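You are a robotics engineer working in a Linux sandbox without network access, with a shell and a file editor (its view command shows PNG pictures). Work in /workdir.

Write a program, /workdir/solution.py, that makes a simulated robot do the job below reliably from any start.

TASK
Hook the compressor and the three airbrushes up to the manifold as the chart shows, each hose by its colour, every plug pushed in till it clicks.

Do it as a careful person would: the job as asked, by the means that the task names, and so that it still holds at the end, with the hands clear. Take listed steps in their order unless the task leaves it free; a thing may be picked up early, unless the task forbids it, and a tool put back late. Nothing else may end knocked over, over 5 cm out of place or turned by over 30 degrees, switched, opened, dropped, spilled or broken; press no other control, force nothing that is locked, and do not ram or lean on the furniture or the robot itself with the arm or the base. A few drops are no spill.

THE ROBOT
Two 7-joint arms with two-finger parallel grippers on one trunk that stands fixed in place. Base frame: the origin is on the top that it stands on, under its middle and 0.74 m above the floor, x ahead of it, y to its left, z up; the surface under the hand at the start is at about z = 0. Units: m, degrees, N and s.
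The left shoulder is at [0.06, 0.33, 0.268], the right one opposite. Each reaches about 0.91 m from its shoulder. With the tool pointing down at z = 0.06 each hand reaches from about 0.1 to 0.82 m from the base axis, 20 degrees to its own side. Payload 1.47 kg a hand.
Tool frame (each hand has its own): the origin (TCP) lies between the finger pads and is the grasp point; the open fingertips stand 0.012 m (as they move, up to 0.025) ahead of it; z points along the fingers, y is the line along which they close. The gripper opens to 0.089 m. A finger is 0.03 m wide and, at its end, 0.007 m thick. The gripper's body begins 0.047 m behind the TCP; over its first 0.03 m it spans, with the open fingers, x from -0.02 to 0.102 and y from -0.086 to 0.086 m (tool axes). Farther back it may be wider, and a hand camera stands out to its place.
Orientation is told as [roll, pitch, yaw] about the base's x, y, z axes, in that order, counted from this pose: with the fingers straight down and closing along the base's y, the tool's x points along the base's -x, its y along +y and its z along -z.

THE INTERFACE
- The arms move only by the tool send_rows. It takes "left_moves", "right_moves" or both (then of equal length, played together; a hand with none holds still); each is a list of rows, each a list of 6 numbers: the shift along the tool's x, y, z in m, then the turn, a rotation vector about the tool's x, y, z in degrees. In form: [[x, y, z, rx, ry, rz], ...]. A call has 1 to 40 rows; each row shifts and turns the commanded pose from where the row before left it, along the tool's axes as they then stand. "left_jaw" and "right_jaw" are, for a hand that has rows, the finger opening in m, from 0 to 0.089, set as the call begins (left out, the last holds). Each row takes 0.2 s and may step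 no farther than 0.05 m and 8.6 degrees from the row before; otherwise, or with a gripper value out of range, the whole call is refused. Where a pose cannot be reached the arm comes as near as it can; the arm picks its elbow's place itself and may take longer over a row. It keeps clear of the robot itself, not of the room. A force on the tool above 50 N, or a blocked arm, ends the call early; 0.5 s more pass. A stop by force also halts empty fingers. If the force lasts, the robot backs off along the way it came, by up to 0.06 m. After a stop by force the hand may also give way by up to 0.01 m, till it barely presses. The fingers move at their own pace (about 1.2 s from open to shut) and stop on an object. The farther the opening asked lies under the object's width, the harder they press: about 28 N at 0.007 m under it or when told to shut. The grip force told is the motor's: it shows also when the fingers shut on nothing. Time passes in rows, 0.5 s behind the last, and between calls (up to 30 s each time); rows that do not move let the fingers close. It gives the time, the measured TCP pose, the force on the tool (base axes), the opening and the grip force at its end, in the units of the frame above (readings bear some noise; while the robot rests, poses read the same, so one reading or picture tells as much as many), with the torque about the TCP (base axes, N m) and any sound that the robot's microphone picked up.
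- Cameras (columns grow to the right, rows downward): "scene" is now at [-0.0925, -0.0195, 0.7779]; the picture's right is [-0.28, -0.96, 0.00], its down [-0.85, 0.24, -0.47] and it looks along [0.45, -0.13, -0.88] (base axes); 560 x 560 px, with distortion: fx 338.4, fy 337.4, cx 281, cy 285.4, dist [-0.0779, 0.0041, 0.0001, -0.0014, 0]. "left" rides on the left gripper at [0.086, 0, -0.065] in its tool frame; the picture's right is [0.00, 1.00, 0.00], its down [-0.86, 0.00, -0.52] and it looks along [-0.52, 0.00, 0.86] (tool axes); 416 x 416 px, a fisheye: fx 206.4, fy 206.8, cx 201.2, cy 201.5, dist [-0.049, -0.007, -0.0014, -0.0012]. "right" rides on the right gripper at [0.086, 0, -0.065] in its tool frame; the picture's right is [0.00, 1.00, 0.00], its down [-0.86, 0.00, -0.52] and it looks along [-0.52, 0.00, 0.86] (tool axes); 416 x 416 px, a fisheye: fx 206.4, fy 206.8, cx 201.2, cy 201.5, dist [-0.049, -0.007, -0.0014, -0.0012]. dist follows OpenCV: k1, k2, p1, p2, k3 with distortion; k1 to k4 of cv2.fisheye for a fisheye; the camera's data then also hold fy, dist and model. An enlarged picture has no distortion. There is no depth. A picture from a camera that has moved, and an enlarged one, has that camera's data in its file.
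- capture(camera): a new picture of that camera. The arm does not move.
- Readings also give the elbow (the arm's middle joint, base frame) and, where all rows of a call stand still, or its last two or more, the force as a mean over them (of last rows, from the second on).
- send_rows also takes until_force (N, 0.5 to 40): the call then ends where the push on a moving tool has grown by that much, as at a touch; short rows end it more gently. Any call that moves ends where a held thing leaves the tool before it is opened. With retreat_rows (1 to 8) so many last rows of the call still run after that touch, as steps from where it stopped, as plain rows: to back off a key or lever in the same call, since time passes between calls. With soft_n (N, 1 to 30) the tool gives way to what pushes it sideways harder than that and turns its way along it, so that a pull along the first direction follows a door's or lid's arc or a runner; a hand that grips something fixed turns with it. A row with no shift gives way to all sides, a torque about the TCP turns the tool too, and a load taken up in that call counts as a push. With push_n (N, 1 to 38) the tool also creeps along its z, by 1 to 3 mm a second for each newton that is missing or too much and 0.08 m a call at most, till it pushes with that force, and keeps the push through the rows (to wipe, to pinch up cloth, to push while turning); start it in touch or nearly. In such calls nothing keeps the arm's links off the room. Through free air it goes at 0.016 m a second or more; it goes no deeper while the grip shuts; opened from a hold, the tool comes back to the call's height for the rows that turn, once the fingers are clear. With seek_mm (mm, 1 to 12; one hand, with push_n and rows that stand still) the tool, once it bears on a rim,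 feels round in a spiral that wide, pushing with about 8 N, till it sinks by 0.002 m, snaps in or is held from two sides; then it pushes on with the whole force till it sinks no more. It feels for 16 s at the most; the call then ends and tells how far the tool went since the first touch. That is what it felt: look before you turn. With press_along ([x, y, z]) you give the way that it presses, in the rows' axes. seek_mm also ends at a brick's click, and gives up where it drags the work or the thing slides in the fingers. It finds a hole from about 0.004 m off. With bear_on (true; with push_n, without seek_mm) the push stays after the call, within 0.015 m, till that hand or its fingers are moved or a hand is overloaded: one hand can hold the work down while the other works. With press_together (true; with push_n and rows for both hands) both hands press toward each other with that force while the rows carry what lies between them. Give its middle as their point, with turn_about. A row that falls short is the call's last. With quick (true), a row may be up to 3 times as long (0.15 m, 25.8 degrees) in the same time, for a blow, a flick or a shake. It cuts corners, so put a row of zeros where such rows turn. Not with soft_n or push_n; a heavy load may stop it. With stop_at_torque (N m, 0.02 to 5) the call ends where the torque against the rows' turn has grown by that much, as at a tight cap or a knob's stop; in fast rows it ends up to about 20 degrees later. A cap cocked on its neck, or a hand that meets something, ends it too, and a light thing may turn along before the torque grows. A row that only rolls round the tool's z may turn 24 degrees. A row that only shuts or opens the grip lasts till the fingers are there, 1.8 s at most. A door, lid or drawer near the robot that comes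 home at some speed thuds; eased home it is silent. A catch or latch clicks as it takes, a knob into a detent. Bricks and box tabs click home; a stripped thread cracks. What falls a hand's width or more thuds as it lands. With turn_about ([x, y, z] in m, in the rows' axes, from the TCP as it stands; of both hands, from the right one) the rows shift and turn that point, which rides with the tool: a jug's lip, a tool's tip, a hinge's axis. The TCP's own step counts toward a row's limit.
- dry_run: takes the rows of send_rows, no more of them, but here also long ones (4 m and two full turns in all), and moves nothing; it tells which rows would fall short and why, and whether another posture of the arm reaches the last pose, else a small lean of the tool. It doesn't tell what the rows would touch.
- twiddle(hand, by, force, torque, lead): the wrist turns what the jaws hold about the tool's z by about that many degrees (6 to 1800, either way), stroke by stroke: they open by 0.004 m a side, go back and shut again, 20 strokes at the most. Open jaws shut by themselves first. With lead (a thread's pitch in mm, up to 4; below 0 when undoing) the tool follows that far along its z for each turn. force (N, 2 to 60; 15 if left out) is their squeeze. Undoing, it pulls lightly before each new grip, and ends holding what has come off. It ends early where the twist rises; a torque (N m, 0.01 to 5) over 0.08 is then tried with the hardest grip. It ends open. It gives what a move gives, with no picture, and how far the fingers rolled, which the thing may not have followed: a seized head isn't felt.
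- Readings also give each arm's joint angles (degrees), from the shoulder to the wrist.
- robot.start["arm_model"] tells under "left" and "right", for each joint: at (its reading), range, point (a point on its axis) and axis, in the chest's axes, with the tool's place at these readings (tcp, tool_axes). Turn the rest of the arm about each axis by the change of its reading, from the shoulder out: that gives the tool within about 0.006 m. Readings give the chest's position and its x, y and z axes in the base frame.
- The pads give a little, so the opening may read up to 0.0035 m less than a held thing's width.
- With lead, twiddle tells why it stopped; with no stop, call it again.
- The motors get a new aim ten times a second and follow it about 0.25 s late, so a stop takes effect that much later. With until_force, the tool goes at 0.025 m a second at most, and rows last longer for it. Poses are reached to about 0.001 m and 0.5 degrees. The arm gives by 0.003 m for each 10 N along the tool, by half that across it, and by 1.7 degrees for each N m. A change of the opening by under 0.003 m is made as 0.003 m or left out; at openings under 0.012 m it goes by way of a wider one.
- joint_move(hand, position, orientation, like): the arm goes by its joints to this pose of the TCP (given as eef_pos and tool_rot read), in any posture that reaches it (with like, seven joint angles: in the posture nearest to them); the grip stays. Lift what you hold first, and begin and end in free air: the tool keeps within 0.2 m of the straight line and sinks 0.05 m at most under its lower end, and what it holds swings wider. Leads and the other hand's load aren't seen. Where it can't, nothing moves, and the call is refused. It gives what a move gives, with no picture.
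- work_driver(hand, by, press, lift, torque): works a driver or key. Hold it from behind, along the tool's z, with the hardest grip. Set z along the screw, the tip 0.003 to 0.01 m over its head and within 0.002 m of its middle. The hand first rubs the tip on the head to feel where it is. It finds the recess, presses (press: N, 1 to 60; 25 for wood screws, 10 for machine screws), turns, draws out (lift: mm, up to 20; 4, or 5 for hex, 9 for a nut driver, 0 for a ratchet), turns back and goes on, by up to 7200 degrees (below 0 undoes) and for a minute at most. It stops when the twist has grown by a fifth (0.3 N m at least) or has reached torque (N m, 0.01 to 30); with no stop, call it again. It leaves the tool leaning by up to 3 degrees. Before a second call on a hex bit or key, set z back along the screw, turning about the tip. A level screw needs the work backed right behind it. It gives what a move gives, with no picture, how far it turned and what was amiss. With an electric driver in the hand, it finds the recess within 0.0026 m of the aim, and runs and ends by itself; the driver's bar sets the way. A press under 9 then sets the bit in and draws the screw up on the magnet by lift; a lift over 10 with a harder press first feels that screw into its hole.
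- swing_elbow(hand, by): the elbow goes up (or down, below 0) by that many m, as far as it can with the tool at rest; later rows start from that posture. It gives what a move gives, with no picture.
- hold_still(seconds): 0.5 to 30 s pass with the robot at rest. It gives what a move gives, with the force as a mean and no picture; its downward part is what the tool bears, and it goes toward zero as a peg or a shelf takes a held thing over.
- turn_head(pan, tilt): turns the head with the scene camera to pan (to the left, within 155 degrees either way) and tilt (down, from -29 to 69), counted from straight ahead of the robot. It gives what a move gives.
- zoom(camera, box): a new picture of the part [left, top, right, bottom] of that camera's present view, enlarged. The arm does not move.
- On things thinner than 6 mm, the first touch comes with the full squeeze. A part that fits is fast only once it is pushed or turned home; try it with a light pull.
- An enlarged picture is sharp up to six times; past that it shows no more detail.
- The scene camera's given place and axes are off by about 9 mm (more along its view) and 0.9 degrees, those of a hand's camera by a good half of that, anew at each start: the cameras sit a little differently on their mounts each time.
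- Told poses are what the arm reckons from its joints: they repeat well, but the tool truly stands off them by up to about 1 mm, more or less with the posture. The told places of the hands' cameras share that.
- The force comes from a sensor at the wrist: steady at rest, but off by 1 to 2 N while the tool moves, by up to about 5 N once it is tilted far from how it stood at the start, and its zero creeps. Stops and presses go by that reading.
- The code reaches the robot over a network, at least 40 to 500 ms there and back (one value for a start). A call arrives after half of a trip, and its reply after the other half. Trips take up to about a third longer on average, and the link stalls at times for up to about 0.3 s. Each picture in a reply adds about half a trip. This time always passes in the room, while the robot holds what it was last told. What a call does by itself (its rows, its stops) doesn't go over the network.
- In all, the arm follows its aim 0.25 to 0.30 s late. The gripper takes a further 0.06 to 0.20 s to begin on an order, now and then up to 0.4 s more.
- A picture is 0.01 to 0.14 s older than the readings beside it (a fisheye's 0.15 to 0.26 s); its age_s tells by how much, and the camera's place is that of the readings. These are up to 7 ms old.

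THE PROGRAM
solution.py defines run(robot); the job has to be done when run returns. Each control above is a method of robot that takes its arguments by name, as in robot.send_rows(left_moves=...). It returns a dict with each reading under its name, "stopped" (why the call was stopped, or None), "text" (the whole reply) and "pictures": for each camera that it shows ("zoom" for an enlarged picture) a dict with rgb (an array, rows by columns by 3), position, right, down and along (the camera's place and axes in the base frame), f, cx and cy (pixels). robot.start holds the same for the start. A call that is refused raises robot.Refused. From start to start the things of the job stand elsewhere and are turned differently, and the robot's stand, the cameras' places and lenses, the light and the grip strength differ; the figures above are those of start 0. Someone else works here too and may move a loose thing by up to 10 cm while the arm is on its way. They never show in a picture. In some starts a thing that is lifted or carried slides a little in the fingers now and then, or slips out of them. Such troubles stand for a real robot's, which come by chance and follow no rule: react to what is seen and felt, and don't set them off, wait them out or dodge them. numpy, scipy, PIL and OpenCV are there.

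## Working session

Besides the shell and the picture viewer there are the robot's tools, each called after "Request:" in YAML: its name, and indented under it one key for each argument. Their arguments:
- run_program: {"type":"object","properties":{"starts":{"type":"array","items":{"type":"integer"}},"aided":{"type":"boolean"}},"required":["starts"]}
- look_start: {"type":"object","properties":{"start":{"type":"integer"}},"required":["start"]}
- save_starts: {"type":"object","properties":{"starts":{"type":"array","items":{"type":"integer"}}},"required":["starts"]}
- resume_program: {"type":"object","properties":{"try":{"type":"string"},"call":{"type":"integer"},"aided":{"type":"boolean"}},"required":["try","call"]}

Start 0 reads:
clock: 0.0
left_eef_pos: [0.3898, 0.0396, 0.331]
left_tool_rot: [-0.1, -0.1, 0.1]
left_force: [0.0, 0.0, 0.0]
left_torque: [0.0, 0.0, 0.0]
left_width: 0.0889
left_grasp_force: 0.1
left_joint angles: [32.2, -7.9, 8.5, 108.6, 1.2, 79.1, -139.6]
left_elbow: [0.0649, 0.3179, 0.5648]
right_eef_pos: [0.3734, -0.2728, 0.3451]
right_tool_rot: [0.0, 0.0, 0.0]
right_force: [0.0, 0.0, 0.0]
right_torque: [0.0, 0.0, 0.0]
right_width: 0.0889
right_grasp_force: 0.1
right_joint angles: [72.6, -46.3, -39.7, 124.4, -27.5, 93.9, -139.3]
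right_elbow: [0.037, -0.515, 0.5002]
chest position: [0.0, 0.0001, 0.2681]
chest axes: [[1.0, 0.0004, 0.0], [-0.0004, 1.0, 0.0], [0.0, 0.0, 1.0]]
head pan, tilt: [-16.0, 62.1]
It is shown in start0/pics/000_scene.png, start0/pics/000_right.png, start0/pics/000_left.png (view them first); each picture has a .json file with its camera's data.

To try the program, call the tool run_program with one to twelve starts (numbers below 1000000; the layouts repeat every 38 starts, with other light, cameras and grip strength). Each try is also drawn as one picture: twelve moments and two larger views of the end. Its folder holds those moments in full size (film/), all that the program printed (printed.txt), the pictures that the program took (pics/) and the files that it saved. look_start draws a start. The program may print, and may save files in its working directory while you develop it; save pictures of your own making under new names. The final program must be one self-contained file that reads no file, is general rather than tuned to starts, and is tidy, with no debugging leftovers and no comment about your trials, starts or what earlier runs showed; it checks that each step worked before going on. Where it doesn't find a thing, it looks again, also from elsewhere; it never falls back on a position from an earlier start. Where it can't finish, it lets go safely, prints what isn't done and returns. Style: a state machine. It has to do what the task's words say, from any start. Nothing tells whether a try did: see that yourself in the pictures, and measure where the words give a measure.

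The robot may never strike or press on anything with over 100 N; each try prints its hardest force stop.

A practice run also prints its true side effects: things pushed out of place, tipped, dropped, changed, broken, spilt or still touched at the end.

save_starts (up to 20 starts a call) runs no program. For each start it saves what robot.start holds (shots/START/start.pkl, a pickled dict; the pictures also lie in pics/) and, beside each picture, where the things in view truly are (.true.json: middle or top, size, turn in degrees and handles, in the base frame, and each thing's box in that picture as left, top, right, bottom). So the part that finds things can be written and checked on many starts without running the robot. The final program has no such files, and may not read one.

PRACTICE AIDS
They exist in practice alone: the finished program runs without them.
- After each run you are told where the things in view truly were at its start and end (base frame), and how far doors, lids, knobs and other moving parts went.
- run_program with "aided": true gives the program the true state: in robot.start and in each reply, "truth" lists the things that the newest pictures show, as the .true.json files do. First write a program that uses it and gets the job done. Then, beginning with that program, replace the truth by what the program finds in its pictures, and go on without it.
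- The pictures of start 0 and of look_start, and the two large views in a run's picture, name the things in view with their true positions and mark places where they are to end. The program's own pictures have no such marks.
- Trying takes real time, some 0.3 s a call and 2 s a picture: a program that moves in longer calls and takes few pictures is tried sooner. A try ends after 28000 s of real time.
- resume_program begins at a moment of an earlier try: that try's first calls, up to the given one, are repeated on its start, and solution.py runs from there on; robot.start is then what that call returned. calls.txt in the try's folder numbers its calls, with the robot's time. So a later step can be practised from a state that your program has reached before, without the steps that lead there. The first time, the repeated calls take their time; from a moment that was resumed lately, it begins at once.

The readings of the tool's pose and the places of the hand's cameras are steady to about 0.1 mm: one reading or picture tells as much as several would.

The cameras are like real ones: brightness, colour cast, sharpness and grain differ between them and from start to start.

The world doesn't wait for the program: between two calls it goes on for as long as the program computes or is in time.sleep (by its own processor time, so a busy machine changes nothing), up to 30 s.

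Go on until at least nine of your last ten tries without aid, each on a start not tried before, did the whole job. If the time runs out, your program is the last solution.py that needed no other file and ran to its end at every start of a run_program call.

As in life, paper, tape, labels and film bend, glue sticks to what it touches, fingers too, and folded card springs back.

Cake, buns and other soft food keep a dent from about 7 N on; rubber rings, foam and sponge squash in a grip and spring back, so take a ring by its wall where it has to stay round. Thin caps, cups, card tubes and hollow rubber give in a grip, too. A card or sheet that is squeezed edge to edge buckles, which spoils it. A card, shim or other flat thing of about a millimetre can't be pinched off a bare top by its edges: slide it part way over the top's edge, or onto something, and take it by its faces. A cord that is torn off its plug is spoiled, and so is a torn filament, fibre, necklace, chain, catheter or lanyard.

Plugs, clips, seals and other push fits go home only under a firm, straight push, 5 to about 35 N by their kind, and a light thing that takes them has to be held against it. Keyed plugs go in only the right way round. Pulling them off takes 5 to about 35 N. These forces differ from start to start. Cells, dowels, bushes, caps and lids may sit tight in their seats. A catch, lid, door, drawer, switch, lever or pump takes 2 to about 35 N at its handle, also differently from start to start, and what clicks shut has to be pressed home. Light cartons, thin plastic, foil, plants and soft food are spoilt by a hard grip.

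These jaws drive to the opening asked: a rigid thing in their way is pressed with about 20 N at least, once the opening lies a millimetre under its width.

```bash
cd /workdir; ls -laR . | head -50; cat start0/pics/*.json; nproc; python3 -V; python3 -c "import cv2, scipy, numpy; print(cv2.__version__, scipy.__version__, numpy.__version__)"
```

```text
.:
total 16
drwxr-xr-x  4 agent agent 4096 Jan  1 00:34 .
drwxr-xr-x 22 root  root  4096 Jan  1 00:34 ..
drwxr-xr-x  2 agent agent 4096 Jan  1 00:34 pics
drwxr-xr-x  3 agent agent 4096 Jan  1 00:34 start0

./pics:
total 8
drwxr-xr-x 2 agent agent 4096 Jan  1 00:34 .
drwxr-xr-x 4 agent agent 4096 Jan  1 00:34 ..

./start0:
total 12
drwxr-xr-x 3 agent agent 4096 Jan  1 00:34 .
drwxr-xr-x 4 agent agent 4096 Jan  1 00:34 ..
drwxr-xr-x 2 agent agent 4096 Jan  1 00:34 pics

./start0/pics:
total 904
drwxr-xr-x 2 agent agent   4096 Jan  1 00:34 .
drwxr-xr-x 3 agent agent   4096 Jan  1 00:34 ..
-rw-r--r-- 1 agent agent    274 Jan  1  1970 000_left.json
-rw-r--r-- 1 agent agent 227532 Jan  1  1970 000_left.png
-rw-r--r-- 1 agent agent    274 Jan  1  1970 000_right.json
-rw-r--r-- 1 agent agent 251507 Jan  1  1970 000_right.png
-rw-r--r-- 1 agent agent    279 Jan  1  1970 000_scene.json
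-rw-r--r-- 1 agent agent 421790 Jan  1  1970 000_scene.png
{"position": [0.3035, 0.0399, 0.3952], "right": [-0.0011, 1.0, -0.0025], "down": [0.8551, 0.0023, 0.5185], "along": [0.5185, -0.0015, -0.8551], "f": 206.4, "cx": 201.2, "cy": 201.5, "fy": 206.8, "dist": [-0.049, -0.007, -0.0014, -0.0012], "model": "fisheye", "age_s": 0.194}{"position": [0.2873, -0.2722, 0.4099], "right": [-0.0008, 1.0, -0.0002], "down": [0.8558, 0.0008, 0.5172], "along": [0.5172, 0.0002, -0.8558], "f": 206.4, "cx": 201.2, "cy": 201.5, "fy": 206.8, "dist": [-0.049, -0.007, -0.0014, -0.0012], "model": "fisheye", "age_s": 0.237}{"position": [-0.0925, -0.0195, 0.7779], "right": [-0.276, -0.9612, 0.0], "down": [-0.8495, 0.2439, -0.4677], "along": [0.4496, -0.1291, -0.8839], "f": 338.4, "cx": 281.0, "cy": 285.4, "fy": 337.4, "dist": [-0.0779, 0.0041, 0.0001, -0.0014, 0], "model": "radial", "age_s": 0.028}2
Python 3.13.15
4.12.0 1.16.1 2.3.5
```

View /workdir/start0/pics/000_scene.png

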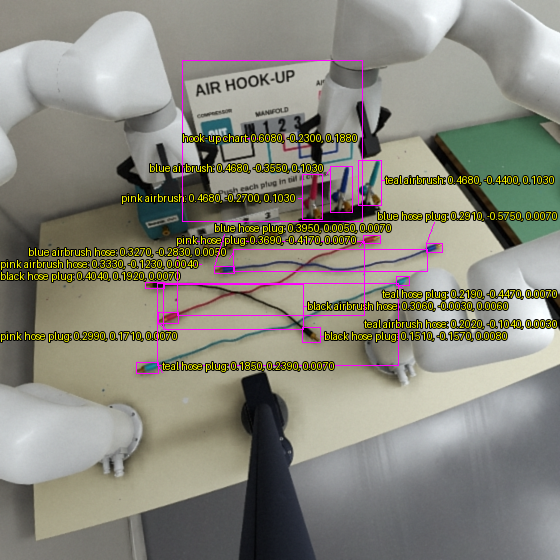

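View /workdir/start0/pics/000_right.png

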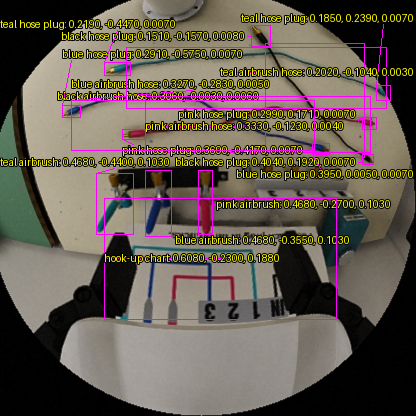

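View /workdir/start0/pics/000_left.png

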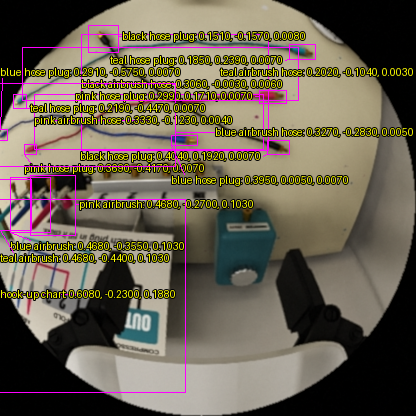

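Request:
save_starts:
  starts: [0,1,2,3,4,5,6,7,8,9,10,11,12,13,14,15,16,17,18,19]

```text
shots/0: start.pkl, pics/000_scene.true.json, pics/000_right.true.json, pics/000_left.true.json
shots/1: start.pkl, pics/000_scene.true.json, pics/000_right.true.json, pics/000_left.true.json
shots/2: start.pkl, pics/000_scene.true.json, pics/000_right.true.json, pics/000_left.true.json
shots/3: start.pkl, pics/000_scene.true.json, pics/000_right.true.json, pics/000_left.true.json
shots/4: start.pkl, pics/000_scene.true.json, pics/000_right.true.json, pics/000_left.true.json
shots/5: start.pkl, pics/000_scene.true.json, pics/000_right.true.json, pics/000_left.true.json
shots/6: start.pkl, pics/000_scene.true.json, pics/000_right.true.json, pics/000_left.true.json
shots/7: start.pkl, pics/000_scene.true.json, pics/000_right.true.json, pics/000_left.true.json
shots/8: start.pkl, pics/000_scene.true.json, pics/000_right.true.json, pics/000_left.true.json
shots/9: start.pkl, pics/000_scene.true.json, pics/000_right.true.json, pics/000_left.true.json
shots/10: start.pkl, pics/000_scene.true.json, pics/000_right.true.json, pics/000_left.true.json
shots/11: start.pkl, pics/000_scene.true.json, pics/000_right.true.json, pics/000_left.true.json
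shots/12: start.pkl, pics/000_scene.true.json, pics/000_right.true.json, pics/000_left.true.json
shots/13: start.pkl, pics/000_scene.true.json, pics/000_right.true.json, pics/000_left.true.json
shots/14: start.pkl, pics/000_scene.true.json, pics/000_right.true.json, pics/000_left.true.json
shots/15: start.pkl, pics/000_scene.true.json, pics/000_right.true.json, pics/000_left.true.json
shots/16: start.pkl, pics/000_scene.true.json, pics/000_right.true.json, pics/000_left.true.json
shots/17: start.pkl, pics/000_scene.true.json, pics/000_right.true.json, pics/000_left.true.json
shots/18: start.pkl, pics/000_scene.true.json, pics/000_right.true.json, pics/000_left.true.json
shots/19: start.pkl, pics/000_scene.true.json, pics/000_right.true.json, pics/000_left.true.json
```

Request:
look_start:
  start: 1

```text
clock: 0.0
left_eef_pos: [0.3804, 0.0915, 0.3395]
left_tool_rot: [0.1, 0.0, -0.1]
left_force: [0.0, 0.0, 0.0]
left_torque: [0.0, 0.0, 0.0]
left_width: 0.0887
left_grasp_force: 0.1
left_joint angles: [48.4, -15.6, -10.0, 114.5, -2.7, 80.9, -140.9]
left_elbow: [0.0469, 0.358, 0.5639]
right_eef_pos: [0.3772, -0.2682, 0.3532]
right_tool_rot: [0.0, 0.0, 0.1]
right_force: [0.0, 0.0, 0.0]
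right_torque: [0.0, 0.0, 0.0]
right_width: 0.0887
right_grasp_force: 0.1
right_joint angles: [73.5, -44.9, -39.8, 122.4, -26.9, 94.5, -139.4]
right_elbow: [0.0421, -0.51, 0.5041]
chest position: [-0.0, 0.0001, 0.2681]
chest axes: [[1.0, 0.0004, 0.0], [-0.0004, 1.0, 0.0], [0.0, 0.0, 1.0]]
head pan, tilt: [-10.2, 63.8]
pictures: runs/002_start1/pics/000_scene.png, runs/002_start1/pics/000_right.png, runs/002_start1/pics/000_left.png
```

```bash
cd /workdir; cat shots/0/pics/000_scene.true.json; echo; ls shots/0/pics; python3 -c "
import pickle
s=pickle.load(open('shots/0/start.pkl','rb'))
for k,v in s.items():
    if k=='pictures':
        for c,p in v.items(): print(c,{a:(b if a!='rgb' else b.shape) for a,b in p.items()})
    else: print(k,repr(v))
"
```

```text
{"time_s": 0.0, "things": [{"name": "black airbrush hose", "centre": [0.306, -0.003, 0.006], "corners": [[0.171, -0.145, 0.009], [0.171, -0.145, 0.009], [0.398, 0.17, 0.007], [0.398, 0.17, 0.007]], "top_z": 0.009, "box": [163, 284, 303, 329]}, {"name": "black hose plug", "centre": [0.404, 0.192, 0.007], "size": [0.016, 0.016, 0.05], "yaw": -17.0, "tilt": 90, "foot_top_z": [-0.003, 0.018], "box": [145, 282, 164, 288]}, {"name": "black hose plug", "centre": [0.151, -0.157, 0.008], "size": [0.016, 0.016, 0.05], "yaw": -64.0, "tilt": 87, "foot_top_z": [-0.004, 0.02], "box": [302, 327, 320, 342]}, {"name": "pink airbrush hose", "centre": [0.333, -0.123, 0.004], "corners": [[0.302, 0.149, 0.007], [0.369, -0.394, 0.007], [0.369, -0.394, 0.007], [0.302, 0.149, 0.007]], "top_z": 0.007, "box": [177, 241, 364, 315]}, {"name": "pink hose plug", "centre": [0.299, 0.171, 0.007], "size": [0.016, 0.016, 0.05], "yaw": 7.0, "tilt": 90, "foot_top_z": [-0.003, 0.018], "box": [158, 312, 178, 323]}, {"name": "pink hose plug", "centre":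 [0.369, -0.417, 0.007], "size": [0.016, 0.016, 0.05], "yaw": 2.0, "tilt": 90, "foot_top_z": [-0.003, 0.018], "box": [363, 235, 380, 243]}, {"name": "blue airbrush hose", "centre": [0.327, -0.283, 0.005], "corners": [[0.289, -0.552, 0.007], [0.289, -0.552, 0.007], [0.391, -0.018, 0.007], [0.391, -0.018, 0.007]], "top_z": 0.008, "box": [233, 249, 427, 271]}, {"name": "blue hose plug", "centre": [0.395, 0.005, 0.007], "size": [0.016, 0.016, 0.05], "yaw": -9.0, "tilt": 90, "foot_top_z": [-0.003, 0.018], "box": [214, 266, 234, 273]}, {"name": "blue hose plug", "centre": [0.291, -0.575, 0.007], "size": [0.016, 0.016, 0.05], "yaw": 6.0, "tilt": 90, "foot_top_z": [-0.003, 0.018], "box": [426, 243, 442, 252]}, {"name": "teal airbrush hose", "centre": [0.202, -0.104, 0.003], "corners": [[0.186, 0.216, 0.007], [0.218, -0.424, 0.007], [0.218, -0.424, 0.007], [0.186, 0.216, 0.007]], "top_z": 0.007, "box": [157, 283, 398, 365]}, {"name": "teal hose plug", "centre": [0.185, 0.239, 0.007], "size": [0.016, 0.016, 0.05], "yaw": 3.0, "tilt": 90, "foot_top_z": [-0.003, 0.018], "box": [136, 362, 158, 373]}, {"name": "teal hose plug", "centre": [0.219, -0.447, 0.007], "size": [0.016, 0.016, 0.05], "yaw": 3.0, "tilt": 90, "foot_top_z": [-0.003, 0.018], "box": [396, 276, 409, 285]}, {"name": "pink airbrush", "centre": [0.468, -0.27, 0.103], "size": [0.028, 0.086, 0.182], "yaw": -90.0, "tilt": 0, "foot_top_z": [0.012, 0.194], "box": [302, 174, 322, 219]}, {"name": "blue airbrush", "centre": [0.468, -0.355, 0.103], "size": [0.028, 0.086, 0.182], "yaw": -90.0, "tilt": 0, "foot_top_z": [0.012, 0.194], "box": [330, 166, 352, 212]}, {"name": "hook-up chart", "centre": [0.608, -0.23, 0.188], "size": [0.42, 0.14, 0.376], "yaw": -93.0, "tilt": 0, "foot_top_z": [0.0, 0.376], "box": [182, 60, 362, 221]},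 {"name": "teal airbrush", "centre": [0.468, -0.44, 0.103], "size": [0.028, 0.086, 0.182], "yaw": -90.0, "tilt": 0, "foot_top_z": [0.012, 0.194], "box": [358, 160, 381, 205]}]}
000_left.json
000_left.png
000_left.true.json
000_right.json
000_right.png
000_right.true.json
000_scene.json
000_scene.png
000_scene.true.json
stopped None
text 'clock: 0.0\nleft_eef_pos: [0.3898, 0.0396, 0.331]\nleft_tool_rot: [-0.1, -0.1, 0.1]\nleft_force: [0.0, 0.0, 0.0]\nleft_torque: [0.0, 0.0, 0.0]\nleft_width: 0.0889\nleft_grasp_force: 0.1\nleft_joint angles: [32.2, -7.9, 8.5, 108.6, 1.2, 79.1, -139.6]\nleft_elbow: [0.0649, 0.3179, 0.5648]\nright_eef_pos: [0.3734, -0.2728, 0.3451]\nright_tool_rot: [0.0, 0.0, 0.0]\nright_force: [0.0, 0.0, 0.0]\nright_torque: [0.0, 0.0, 0.0]\nright_width: 0.0889\nright_grasp_force: 0.1\nright_joint angles: [72.6, -46.3, -39.7, 124.4, -27.5, 93.9, -139.3]\nright_elbow: [0.037, -0.515, 0.5002]\nchest position: [0.0, 0.0001, 0.2681]\nchest axes: [[1.0, 0.0004, 0.0], [-0.0004, 1.0, 0.0], [0.0, 0.0, 1.0]]\nhead pan, tilt: [-16.0, 62.1]'
clock 0.0
left_eef_pos [0.3898, 0.0396, 0.331]
left_tool_rot [-0.1, -0.1, 0.1]
left_force [0.0, 0.0, 0.0]
left_torque [0.0, 0.0, 0.0]
left_width 0.0889
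left_grasp_force 0.1
left_joint angles [32.2, -7.9, 8.5, 108.6, 1.2, 79.1, -139.6]
left_elbow [0.0649, 0.3179, 0.5648]
right_eef_pos [0.3734, -0.2728, 0.3451]
right_tool_rot [0.0, 0.0, 0.0]
right_force [0.0, 0.0, 0.0]
right_torque [0.0, 0.0, 0.0]
right_width 0.0889
right_grasp_force 0.1
right_joint angles [72.6, -46.3, -39.7, 124.4, -27.5, 93.9, -139.3]
right_elbow [0.037, -0.515, 0.5002]
chest position [0.0, 0.0001, 0.2681]
chest axes [[1.0, 0.0004, 0.0], [-0.0004, 1.0, 0.0], [0.0, 0.0, 1.0]]
head pan, tilt [-16.0, 62.1]
scene {'position': array([-0.0925, -0.0195,  0.7779]), 'right': array([-0.276 , -0.9612,  0.    ]), 'down': array([-0.8495,  0.2439, -0.4677]), 'along': array([ 0.4496, -0.1291, -0.8839]), 'f': 338.4, 'cx': 281.0, 'cy': 285.4, 'fy': 337.4, 'dist': array([-0.0779,  0.0041,  0.0001, -0.0014,  0.    ]), 'model': 'radial', 'age_s': 0.028, 'rgb': (560, 560, 3)}
right {'position': array([ 0.2873, -0.2722,  0.4099]), 'right': array([-8.e-04,  1.e+00, -2.e-04]), 'down': array([8.558e-01, 8.000e-04, 5.172e-01]), 'along': array([ 5.172e-01,  2.000e-04, -8.558e-01]), 'f': 206.4, 'cx': 201.2, 'cy': 201.5, 'fy': 206.8, 'dist': array([-0.049 , -0.007 , -0.0014, -0.0012]), 'model': 'fisheye', 'age_s': 0.237, 'rgb': (416, 416, 3)}
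left {'position': array([0.3035, 0.0399, 0.3952]), 'right': array([-0.0011,  1.    , -0.0025]), 'down': array([0.8551, 0.0023, 0.5185]), 'along': array([ 0.5185, -0.0015, -0.8551]), 'f': 206.4, 'cx': 201.2, 'cy': 201.5, 'fy': 206.8, 'dist': array([-0.049 , -0.007 , -0.0014, -0.0012]), 'model': 'fisheye', 'age_s': 0.194, 'rgb': (416, 416, 3)}
arm_model {'left': {'at': [32.21, -7.94, 8.47, 108.61, 1.2, 79.11, -139.59], 'range': [[-175.0, 175.0], [-116.0, 118.0], [-175.0, 175.0], [-3.0, 181.0], [-175.0, 175.0], [-95.0, 178.0], [-175.0, 175.0]], 'point': [[0.06, 0.33, 0.0], [0.06, 0.33, 0.0], [0.0258, 0.3516, 0.2902], [0.0652, 0.3176, 0.2974], [0.3315, 0.0891, 0.3096], [0.3315, 0.0891, 0.3096], [0.3895, 0.0397, 0.2128]], 'axis': [[0.0, 0.0, -1.0], [0.5331, 0.8461, 0.0], [0.1169, -0.0736, -0.9904], [0.6506, 0.7591, 0.0203], [-0.7484, 0.6364, 0.1866], [0.6478, 0.7618, -0.0003], [-0.0016, 0.0018, 1.0]], 'slides': [False, False, False, False, False, False, False], 'tcp': [0.3898, 0.0394, 0.063], 'tool_axes': [[-1.0, -0.0007, -0.0016], [-0.0007, 1.0, -0.0018], [0.0016, -0.0018, -1.0]]}, 'right': {'at': [72.6, -46.27, -39.69, 124.38, -27.53, 93.93, -139.32], 'range': [[-175.0, 175.0], [-116.0, 118.0], [-175.0, 175.0], [-3.0, 181.0], [-175.0, 175.0], [-95.0, 178.0], [-175.0, 175.0]], 'point': [[0.06, -0.33, 0.0], [0.06, -0.33, 0.0], [-0.0033, -0.532, 0.2026], [0.037, -0.5154, 0.2318], [0.3158, -0.3228, 0.3238], [0.3158, -0.3228, 0.3238], [0.3734, -0.2732, 0.2268]], 'axis': [[0.0, 0.0, 1.0], [-0.9542, 0.2991, 0.0], [-0.2161, -0.6895, 0.6913], [-0.6023, 0.6514, 0.4614], [0.7563, 0.6506, 0.0686], [-0.6522, 0.758, 0.0004], [-0.0002, 0.0003, -1.0]], 'slides': [False, False, False, False, False, False, False], 'tcp': [0.3734, -0.2732, 0.077], 'tool_axes': [[-1.0, -0.0005, 0.0002], [-0.0005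, 1.0, 0.0003], [-0.0002, 0.0003, -1.0]]}}
```

```bash
cd /workdir; mkdir -p v; python3 -c "
import pickle,cv2,numpy as np
for j in range(5):
    ims=[]
    for i in range(4*j,4*j+4):
        s=pickle.load(open(f'shots/{i}/start.pkl','rb'))
        im=s['pictures']['scene']['rgb'][0:440,:,::-1].copy()
        im=cv2.resize(im,None,fx=1.5,fy=1.5,interpolation=cv2.INTER_CUBIC)
        cv2.putText(im,str(i),(10,30),0,1,(0,0,255),2)
        ims.append(im)
    cv2.imwrite(f'v/m{j}.png',np.vstack([np.hstack(ims[:2]),np.hstack(ims[2:])]))
"
```

```text
(no output)
```

View /workdir/v/m0.png

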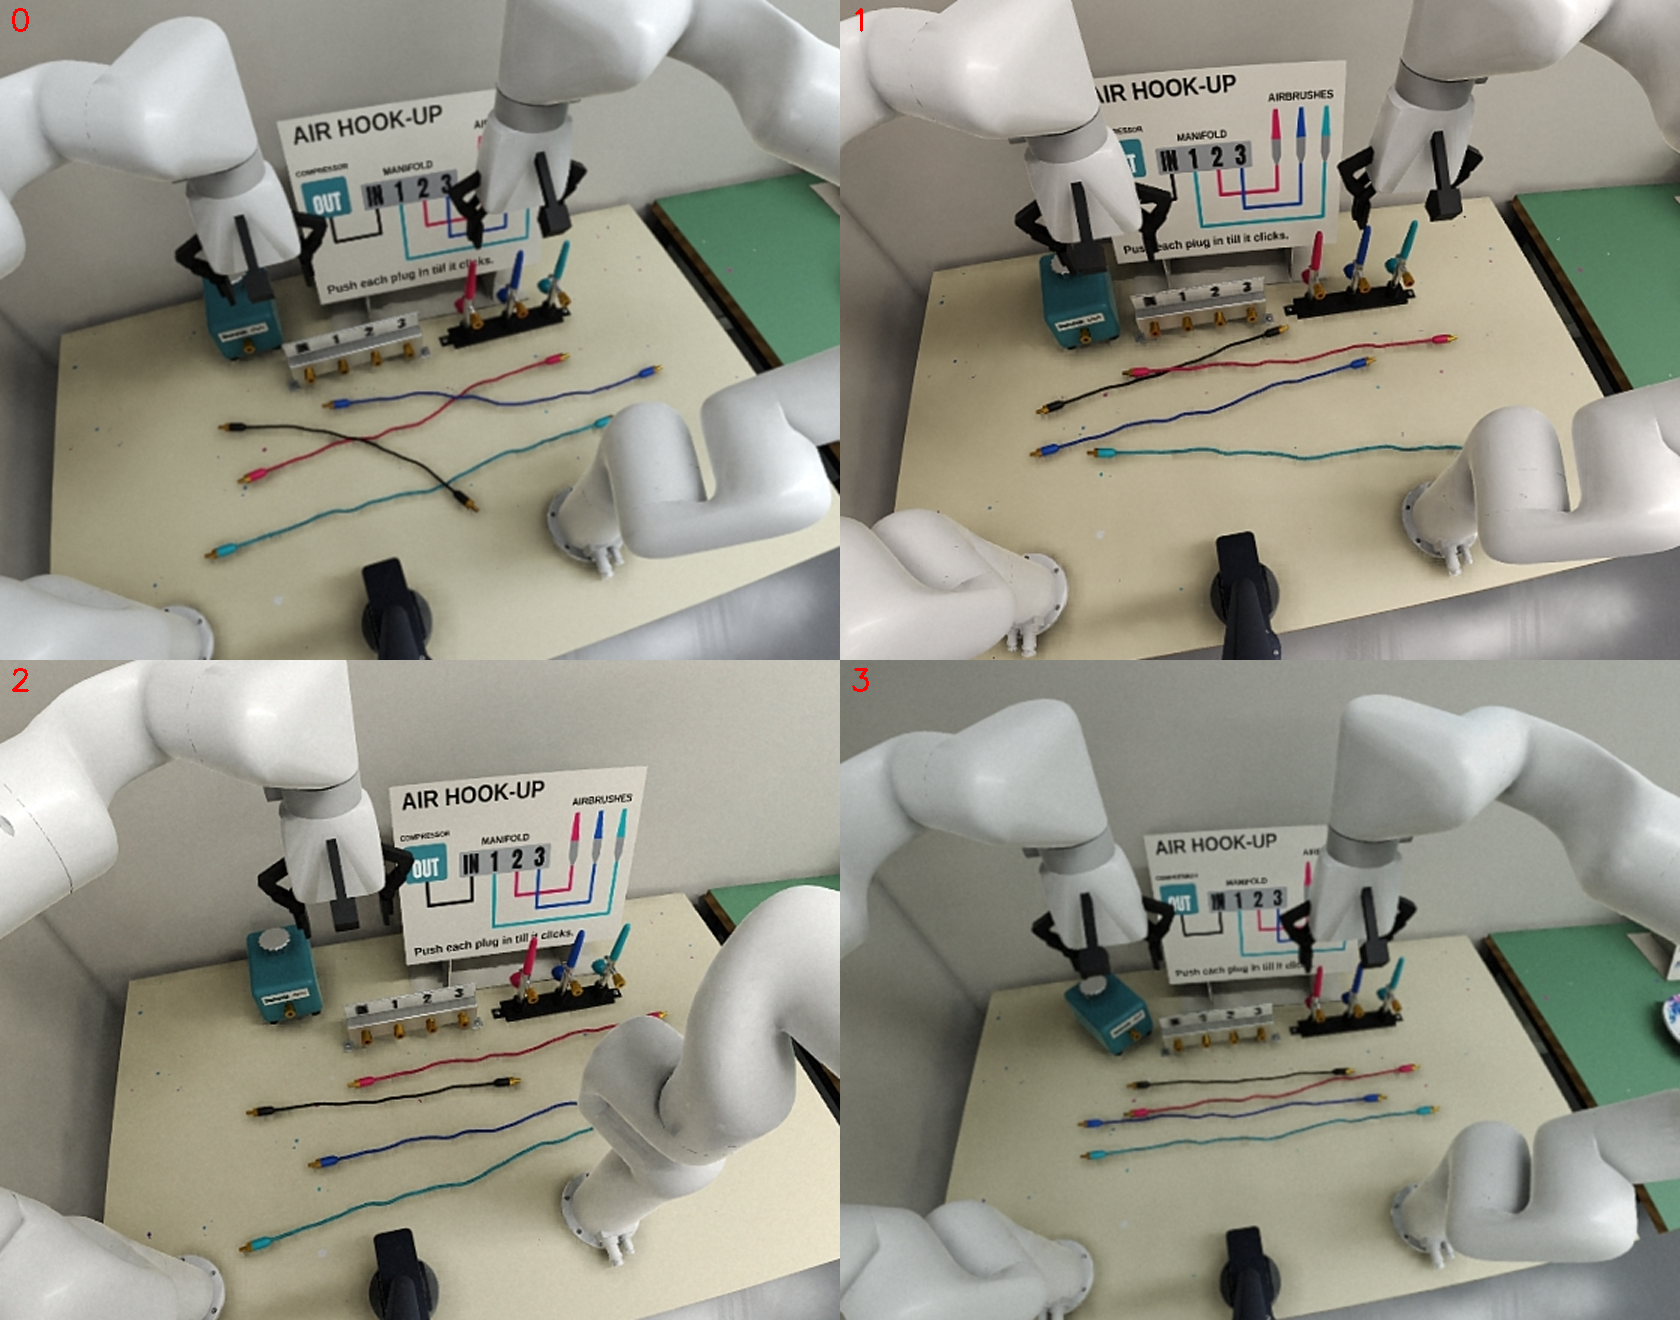

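View /workdir/v/m1.png

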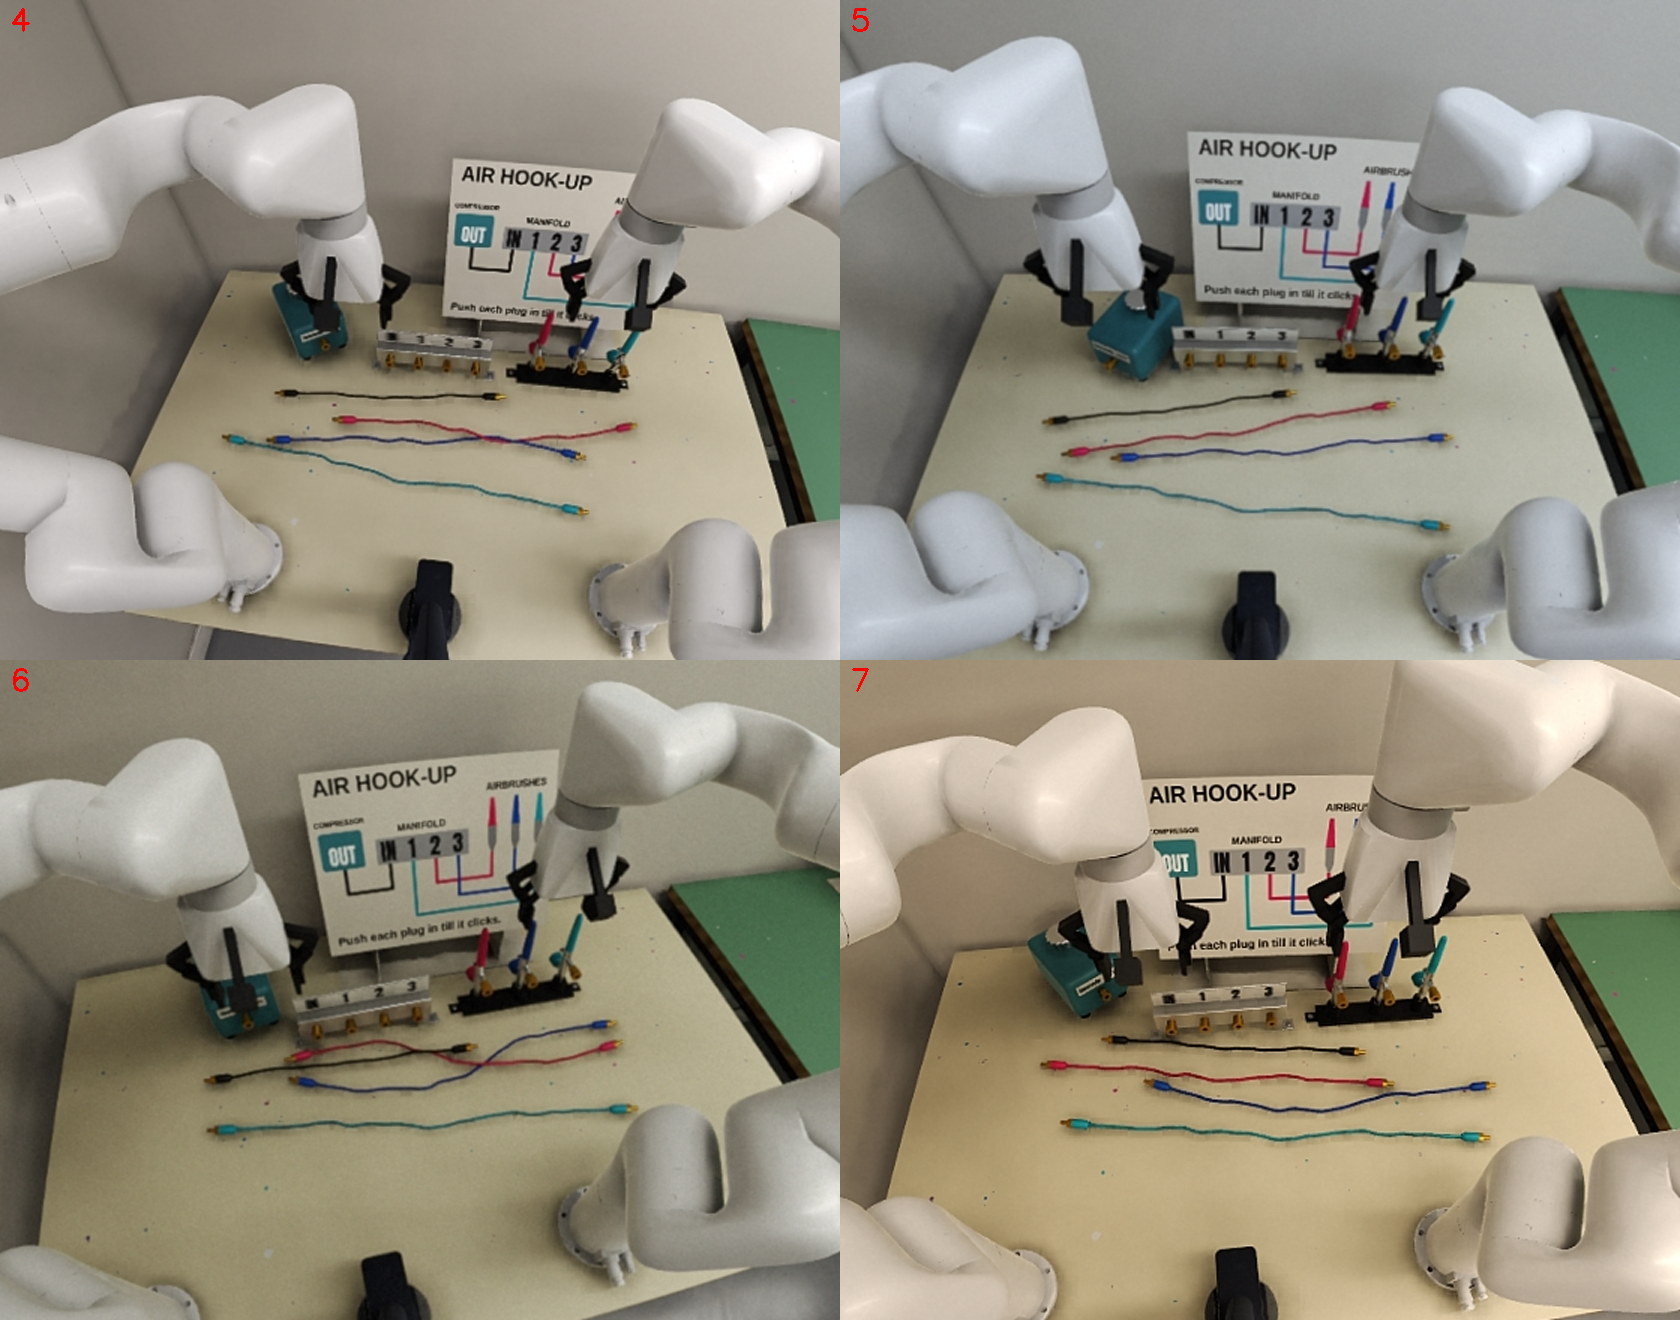

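View /workdir/v/m2.png

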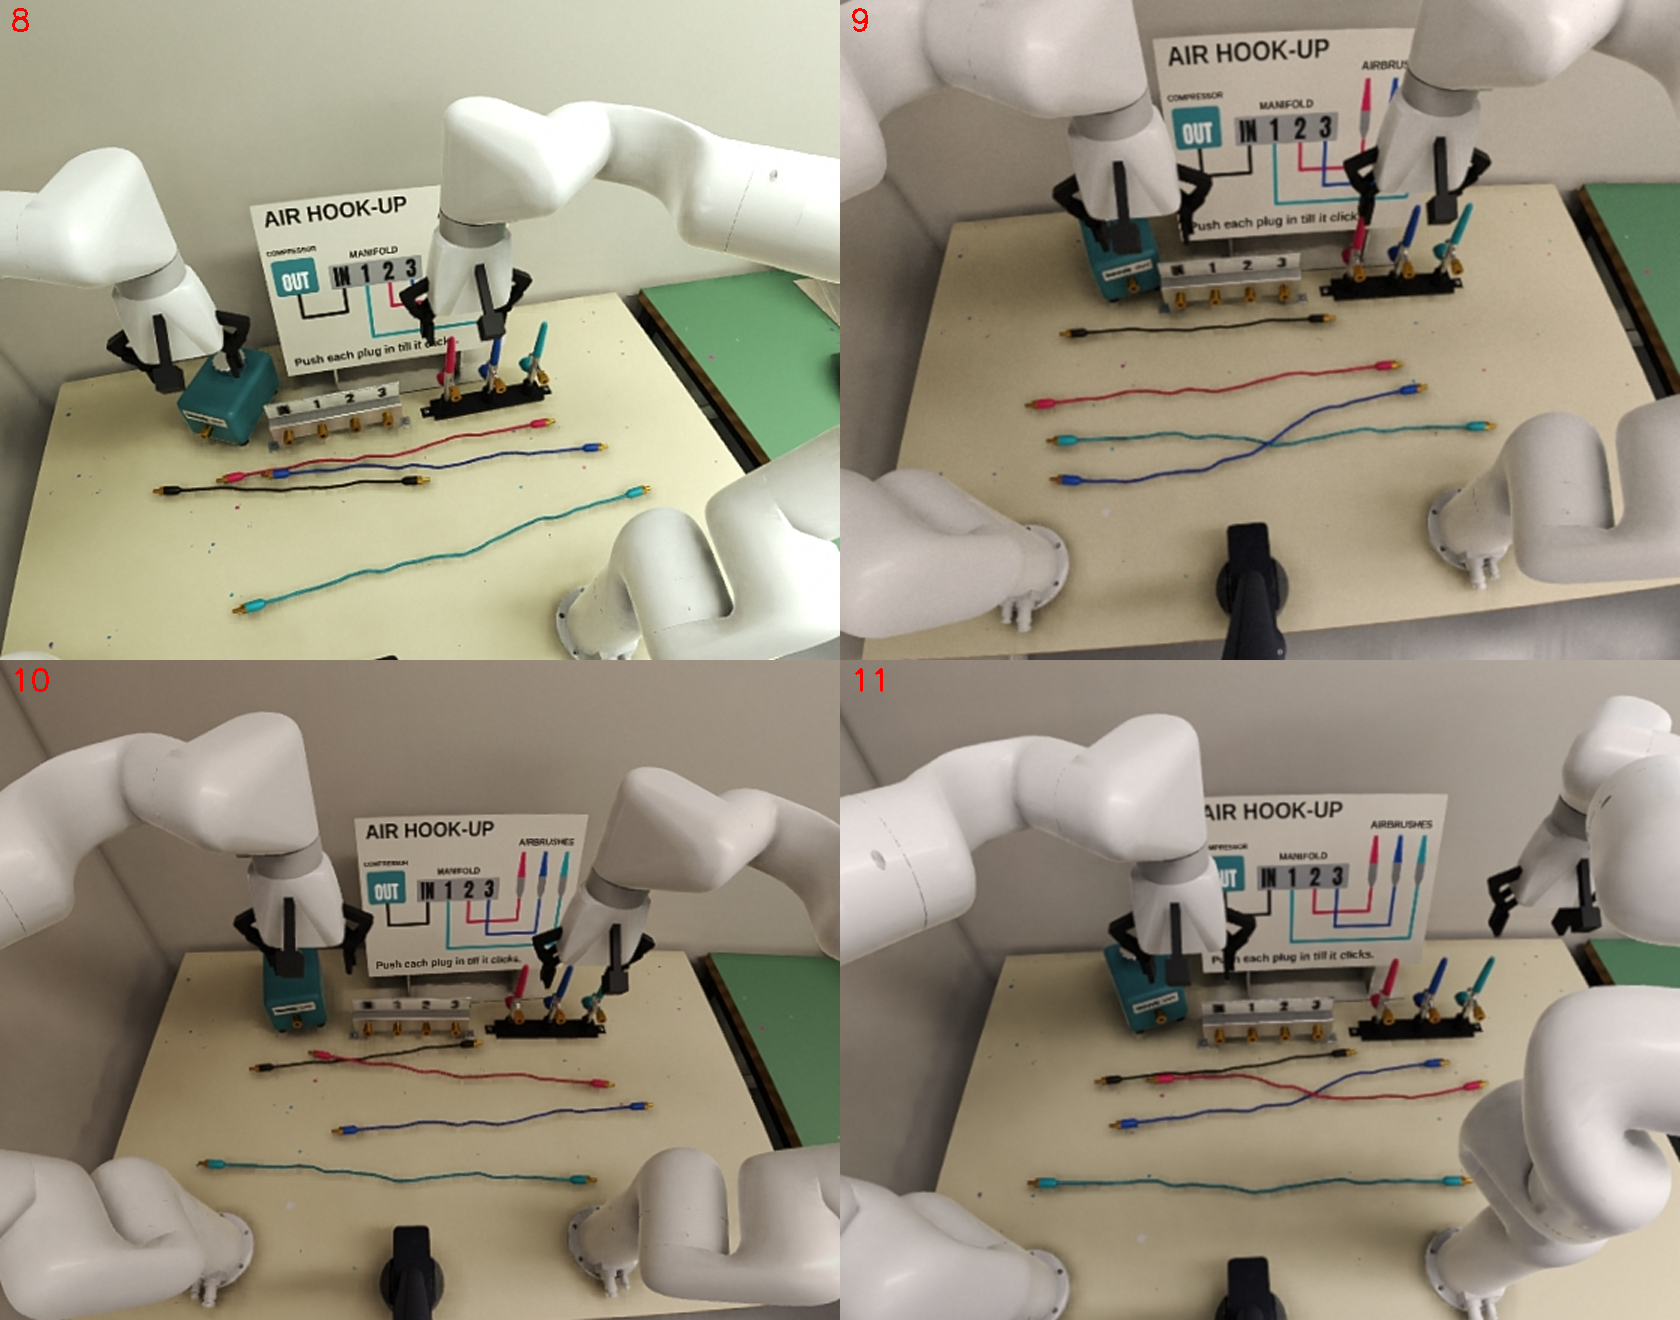

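```bash
cd /workdir; python3 -c "
import json,pickle
for i in range(20):
    th={}
    s=pickle.load(open(f'shots/{i}/start.pkl','rb'))
    L=[]
    for c in ['scene','left','right']:
        for t in json.load(open(f'shots/{i}/pics/000_{c}.true.json'))['things']:
            k=(t['name'],tuple(t['centre']))
            th[k]=t
    print(i,s['left_eef_pos'],s['right_eef_pos'],s['head pan, tilt'],s['chest position'])
    o=''
    for k,t in sorted(th.items()):
        if 'airbrush hose' in k[0]: continue
        o+='%s %s %s|'%(k[0].replace('hose plug','p').replace('airbrush','ab').replace('hook-up ',''),','.join('%d'%(x*1000) for x in t['centre']),int(t.get('yaw')))
    print('  ',o)
"
```

```text
0 [0.3898, 0.0396, 0.331] [0.3734, -0.2728, 0.3451] [-16.0, 62.1] [0.0, 0.0001, 0.2681]
   black p 151,-157,8 -64|black p 404,192,7 -17|blue ab 468,-355,103 -90|blue p 291,-575,7 6|blue p 395,5,7 -9|chart 608,-230,188 -93|pink ab 468,-270,103 -90|pink p 299,171,7 7|pink p 369,-417,7 2|teal ab 468,-440,103 -90|teal p 185,239,7 3|teal p 219,-447,7 3|
1 [0.3804, 0.0915, 0.3395] [0.3772, -0.2682, 0.3532] [-10.2, 63.8] [-0.0, 0.0001, 0.2681]
   bench compressor 581,221,61 -85|black p 384,294,7 12|black p 475,-142,7 12|blue ab 518,-305,103 -90|blue p 299,304,7 7|blue p 375,-287,7 7|pink ab 518,-220,103 -90|pink p 400,-461,7 -3|pink p 430,135,8 -13|teal ab 518,-390,103 -90|teal p 163,-472,7 -10|teal p 277,205,7 -10|
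2 [0.3913, -0.0178, 0.371] [0.2052, -0.7028, 0.3674] [-13.1, 60.3] [0.0, -0.0001, 0.2681]
   bench compressor 614,120,61 -88|black p 317,-250,7 -4|black p 352,195,7 -4|blue p 233,96,7 2|blue p 252,-500,7 2|chart 610,-326,188 -92|pink ab 468,-320,103 -90|pink p 372,10,7 3|pink p 398,-585,7 3|teal ab 468,-490,103 -90|teal p 118,216,7 7|teal p 207,-464,7 7|
3 [0.3759, 0.1102, 0.3935] [0.3446, -0.1862, 0.3852] [-8.8, 58.8] [0.0001, 0.0001, 0.268]
   black p 392,-262,7 -5|black p 430,182,7 -5|blue ab 518,-305,103 -90|blue p 317,-311,7 -3|blue p 352,284,7 -5|chart 680,-125,188 -94|pink ab 518,-220,103 -90|pink p 362,189,7 -1|pink p 378,-407,7 2|teal ab 518,-390,103 -90|teal p 270,-412,7 -1|teal p 281,274,7 -1|
4 [0.3587, 0.1572, 0.3191] [0.4108, -0.2129, 0.3152] [6.2, 59.6] [-0.0001, 0.0001, 0.268]
   black p 411,352,7 5|black p 453,-92,7 5|blue ab 518,-255,103 -90|blue p 298,337,7 7|blue p 332,-255,8 -14|chart 658,-173,188 -89|pink ab 518,-170,103 -90|pink p 359,214,7 5|pink p 411,-373,7 20|teal ab 518,-340,103 -90|teal p 215,-251,7 -6|teal p 288,431,7 -7|
5 [0.3447, 0.1858, 0.3463] [0.4159, -0.2024, 0.2862] [1.0, 59.7] [-0.0001, 0.0001, 0.268]
   black p 373,389,7 9|black p 443,-51,7 9|blue ab 518,-255,103 -90|blue p 297,244,7 5|blue p 348,-350,7 5|chart 664,-85,188 -92|pink ab 518,-170,103 -90|pink p 306,337,7 11|pink p 419,-248,7 11|teal ab 518,-340,103 -90|teal p 174,-309,7 -7|teal p 254,373,7 -7|
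6 [0.3829, 0.0815, 0.2945] [0.4381, -0.3404, 0.2867] [-13.3, 58.9] [-0.0, 0.0, 0.268]
   black p 426,-220,7 178|black p 462,225,7 -5|blue ab 518,-355,103 -90|blue p 420,-498,7 -4|blue p 422,79,7 -25|chart 685,-227,188 -91|pink ab 518,-270,103 -90|pink p 370,-490,7 7|pink p 476,81,7 4|teal ab 518,-440,103 -90|teal p 240,-454,7 -10|teal p 358,222,7 -10|
7 [0.3838, 0.0821, 0.3179] [0.3404, -0.1936, 0.3754] [-6.1, 59.5] [0.0, -0.0001, 0.2679]
   black p 433,-242,7 -9|black p 504,199,7 -9|blue ab 518,-305,103 -90|blue p 336,-465,7 1|blue p 397,119,7 -24|chart 670,-114,188 -93|pink ab 518,-220,103 -90|pink p 361,-279,7 -9|pink p 458,309,7 -9|teal ab 518,-390,103 -90|teal p 238,-420,7 -8|teal p 332,260,7 -11|
8 [0.4349, 0.159, 0.3014] [0.4177, -0.1992, 0.3158] [-12.7, 54.2] [-0.0, -0.0002, 0.268]
   bench compressor 607,190,61 -119|black p 374,-121,7 -10|black p 455,317,7 -10|blue ab 518,-305,103 -90|blue p 365,-468,7 -8|blue p 445,123,7 -7|chart 655,-143,188 -92|pink ab 518,-220,103 -90|pink p 443,-392,7 -1|pink p 456,204,7 1|teal p 213,181,7 4|teal p 258,-504,7 4|
9 [0.3807, 0.0919, 0.3133] [0.4022, -0.2292, 0.305] [-5.3, 65.0] [-0.0001, 0.0001, 0.2679]
   black p 460,-161,7 -1|black p 470,284,7 -1|blue ab 518,-305,103 -90|blue p 191,279,7 -8|blue p 302,-297,7 6|chart 648,-134,188 -90|pink ab 518,-220,103 -90|pink p 331,332,7 2|pink p 352,-264,7 2|teal ab 518,-390,103 -90|teal p 224,-394,7 -3|teal p 260,290,7 -3|
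10 [0.3701, 0.1285, 0.3529] [0.3859, -0.2549, 0.305] [-1.4, 59.3] [-0.0002, -0.0001, 0.268]
   black p 426,309,7 6|black p 482,-133,7 7|blue ab 518,-305,103 -90|blue p 280,126,7 4|blue p 324,-469,7 4|chart 675,-121,188 -86|pink ab 518,-220,103 -90|pink p 377,-399,7 -7|pink p 458,191,8 -20|teal ab 518,-390,103 -90|teal p 172,-316,7 -3|teal p 214,369,7 -4|
11 [0.3877, 0.0579, 0.3228] [0.4536, -0.4172, 0.3277] [-3.3, 58.1] [0.0, -0.0001, 0.2681]
   bench compressor 620,176,61 -70|black p 431,245,7 5|black p 471,-199,7 5|blue ab 518,-355,103 -90|blue p 337,208,7 6|blue p 439,-375,7 4|pink ab 518,-270,103 -90|pink p 385,-438,7 11|pink p 428,148,7 2|teal ab 518,-440,103 -90|teal p 200,-352,7 -3|teal p 233,333,7 -3|
12 [0.3569, 0.1612, 0.3666] [0.3658, -0.1403, 0.3441] [-10.0, 64.8] [-0.0, 0.0001, 0.268]
   black p 314,348,7 4|black p 346,-97,7 4|blue ab 418,-255,103 -90|blue p 217,163,7 5|blue p 266,-431,7 5|chart 564,-158,188 -93|pink ab 418,-170,103 -90|pink p 273,338,7 1|pink p 287,-258,7 1|teal ab 418,-340,103 -90|teal p 151,209,7 2|teal p 181,-476,7 2|
13 [0.3744, 0.1148, 0.3345] [0.3478, -0.1802, 0.3874] [-6.7, 59.4] [0.0001, 0.0001, 0.2681]
   bench compressor 628,178,61 -72|black p 401,193,7 4|black p 430,-253,7 4|blue ab 518,-305,103 -90|blue p 345,251,8 3|blue p 366,-324,8 -30|pink ab 518,-220,103 -90|pink p 173,32,7 59|pink p 413,-468,7 3|teal ab 518,-390,103 -90|teal p 257,-338,7 -12|teal p 389,331,7 -3|
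14 [0.3795, 0.0977, 0.3258] [0.4301, -0.2578, 0.351] [-6.1, 59.8] [0.0001, -0.0001, 0.2679]
   black p 385,143,7 -21|black p 386,-289,7 17|blue ab 518,-305,103 -90|blue p 345,-441,7 171|blue p 448,145,8 168|chart 693,-174,188 -93|pink ab 518,-220,103 -90|pink p 331,230,7 1|pink p 407,-353,9 11|teal ab 518,-390,103 -90|teal p 177,-374,7 -10|teal p 294,302,7 -10|
15 [0.3798, 0.096, 0.3216] [0.4086, -0.2175, 0.3063] [-7.4, 60.1] [-0.0, -0.0001, 0.2681]
   black p 429,-264,7 -7|black p 484,179,7 -7|blue ab 518,-305,103 -90|blue p 317,127,7 1|blue p 329,-469,7 1|chart 680,-122,188 -97|pink ab 518,-220,103 -90|pink p 377,-326,7 -10|pink p 481,261,7 -10|teal ab 518,-390,103 -90|teal p 193,-389,7 -2|teal p 217,297,7 -2|
16 [0.3804, 0.0926, 0.3222] [0.3411, -0.1921, 0.3877] [-12.4, 59.7] [-0.0, 0.0001, 0.2681]
   bench compressor 547,240,61 -89|black p 381,-184,7 -5|black p 418,261,7 -5|blue ab 518,-305,103 -90|blue p 257,-353,8 -26|blue p 342,234,7 -7|chart 654,-126,188 -89|pink ab 518,-220,103 -90|pink p 437,116,7 2|pink p 454,-480,7 2|teal p 251,208,7 4|teal p 294,-476,7 2|
17 [0.3694, 0.1306, 0.3042] [0.3497, -0.1751, 0.374] [-11.4, 64.1] [0.0, -0.0, 0.2681]
   black p 383,-173,7 -8|black p 447,269,7 -8|blue ab 468,-255,103 -90|blue p 252,170,7 4|blue p 291,-424,7 4|chart 623,-130,188 -86|pink ab 468,-170,103 -90|pink p 315,278,7 0|pink p 318,-318,7 0|teal ab 468,-340,103 -90|teal p 210,-449,7 -1|teal p 217,237,7 -1|
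18 [0.3902, 0.0323, 0.2864] [0.3502, -0.3028, 0.3382] [-27.5, 61.9] [0.0002, 0.0001, 0.2682]
   bench compressor 598,83,61 -116|black p 401,-333,7 -3|black p 427,112,7 -3|blue ab 518,-405,103 -90|blue p 273,55,7 2|blue p 292,-541,7 2|pink ab 518,-320,103 -90|pink p 351,90,7 1|pink p 358,-506,7 1|teal ab 518,-490,103 -90|teal p 208,-552,7 -3|teal p 239,134,7 -3|
19 [0.3847, 0.0706, 0.3617] [0.341, -0.1917, 0.3523] [-3.1, 57.1] [-0.0, 0.0001, 0.268]
   black p 392,191,7 3|black p 432,-252,7 12|blue ab 518,-305,103 -90|blue p 293,209,7 8|blue p 374,-382,7 7|chart 670,-136,188 -90|pink ab 518,-220,103 -90|pink p 408,-488,7 14|pink p 464,97,7 -12|teal ab 518,-390,103 -90|teal p 248,-350,7 -2|teal p 271,336,7 -2|
```

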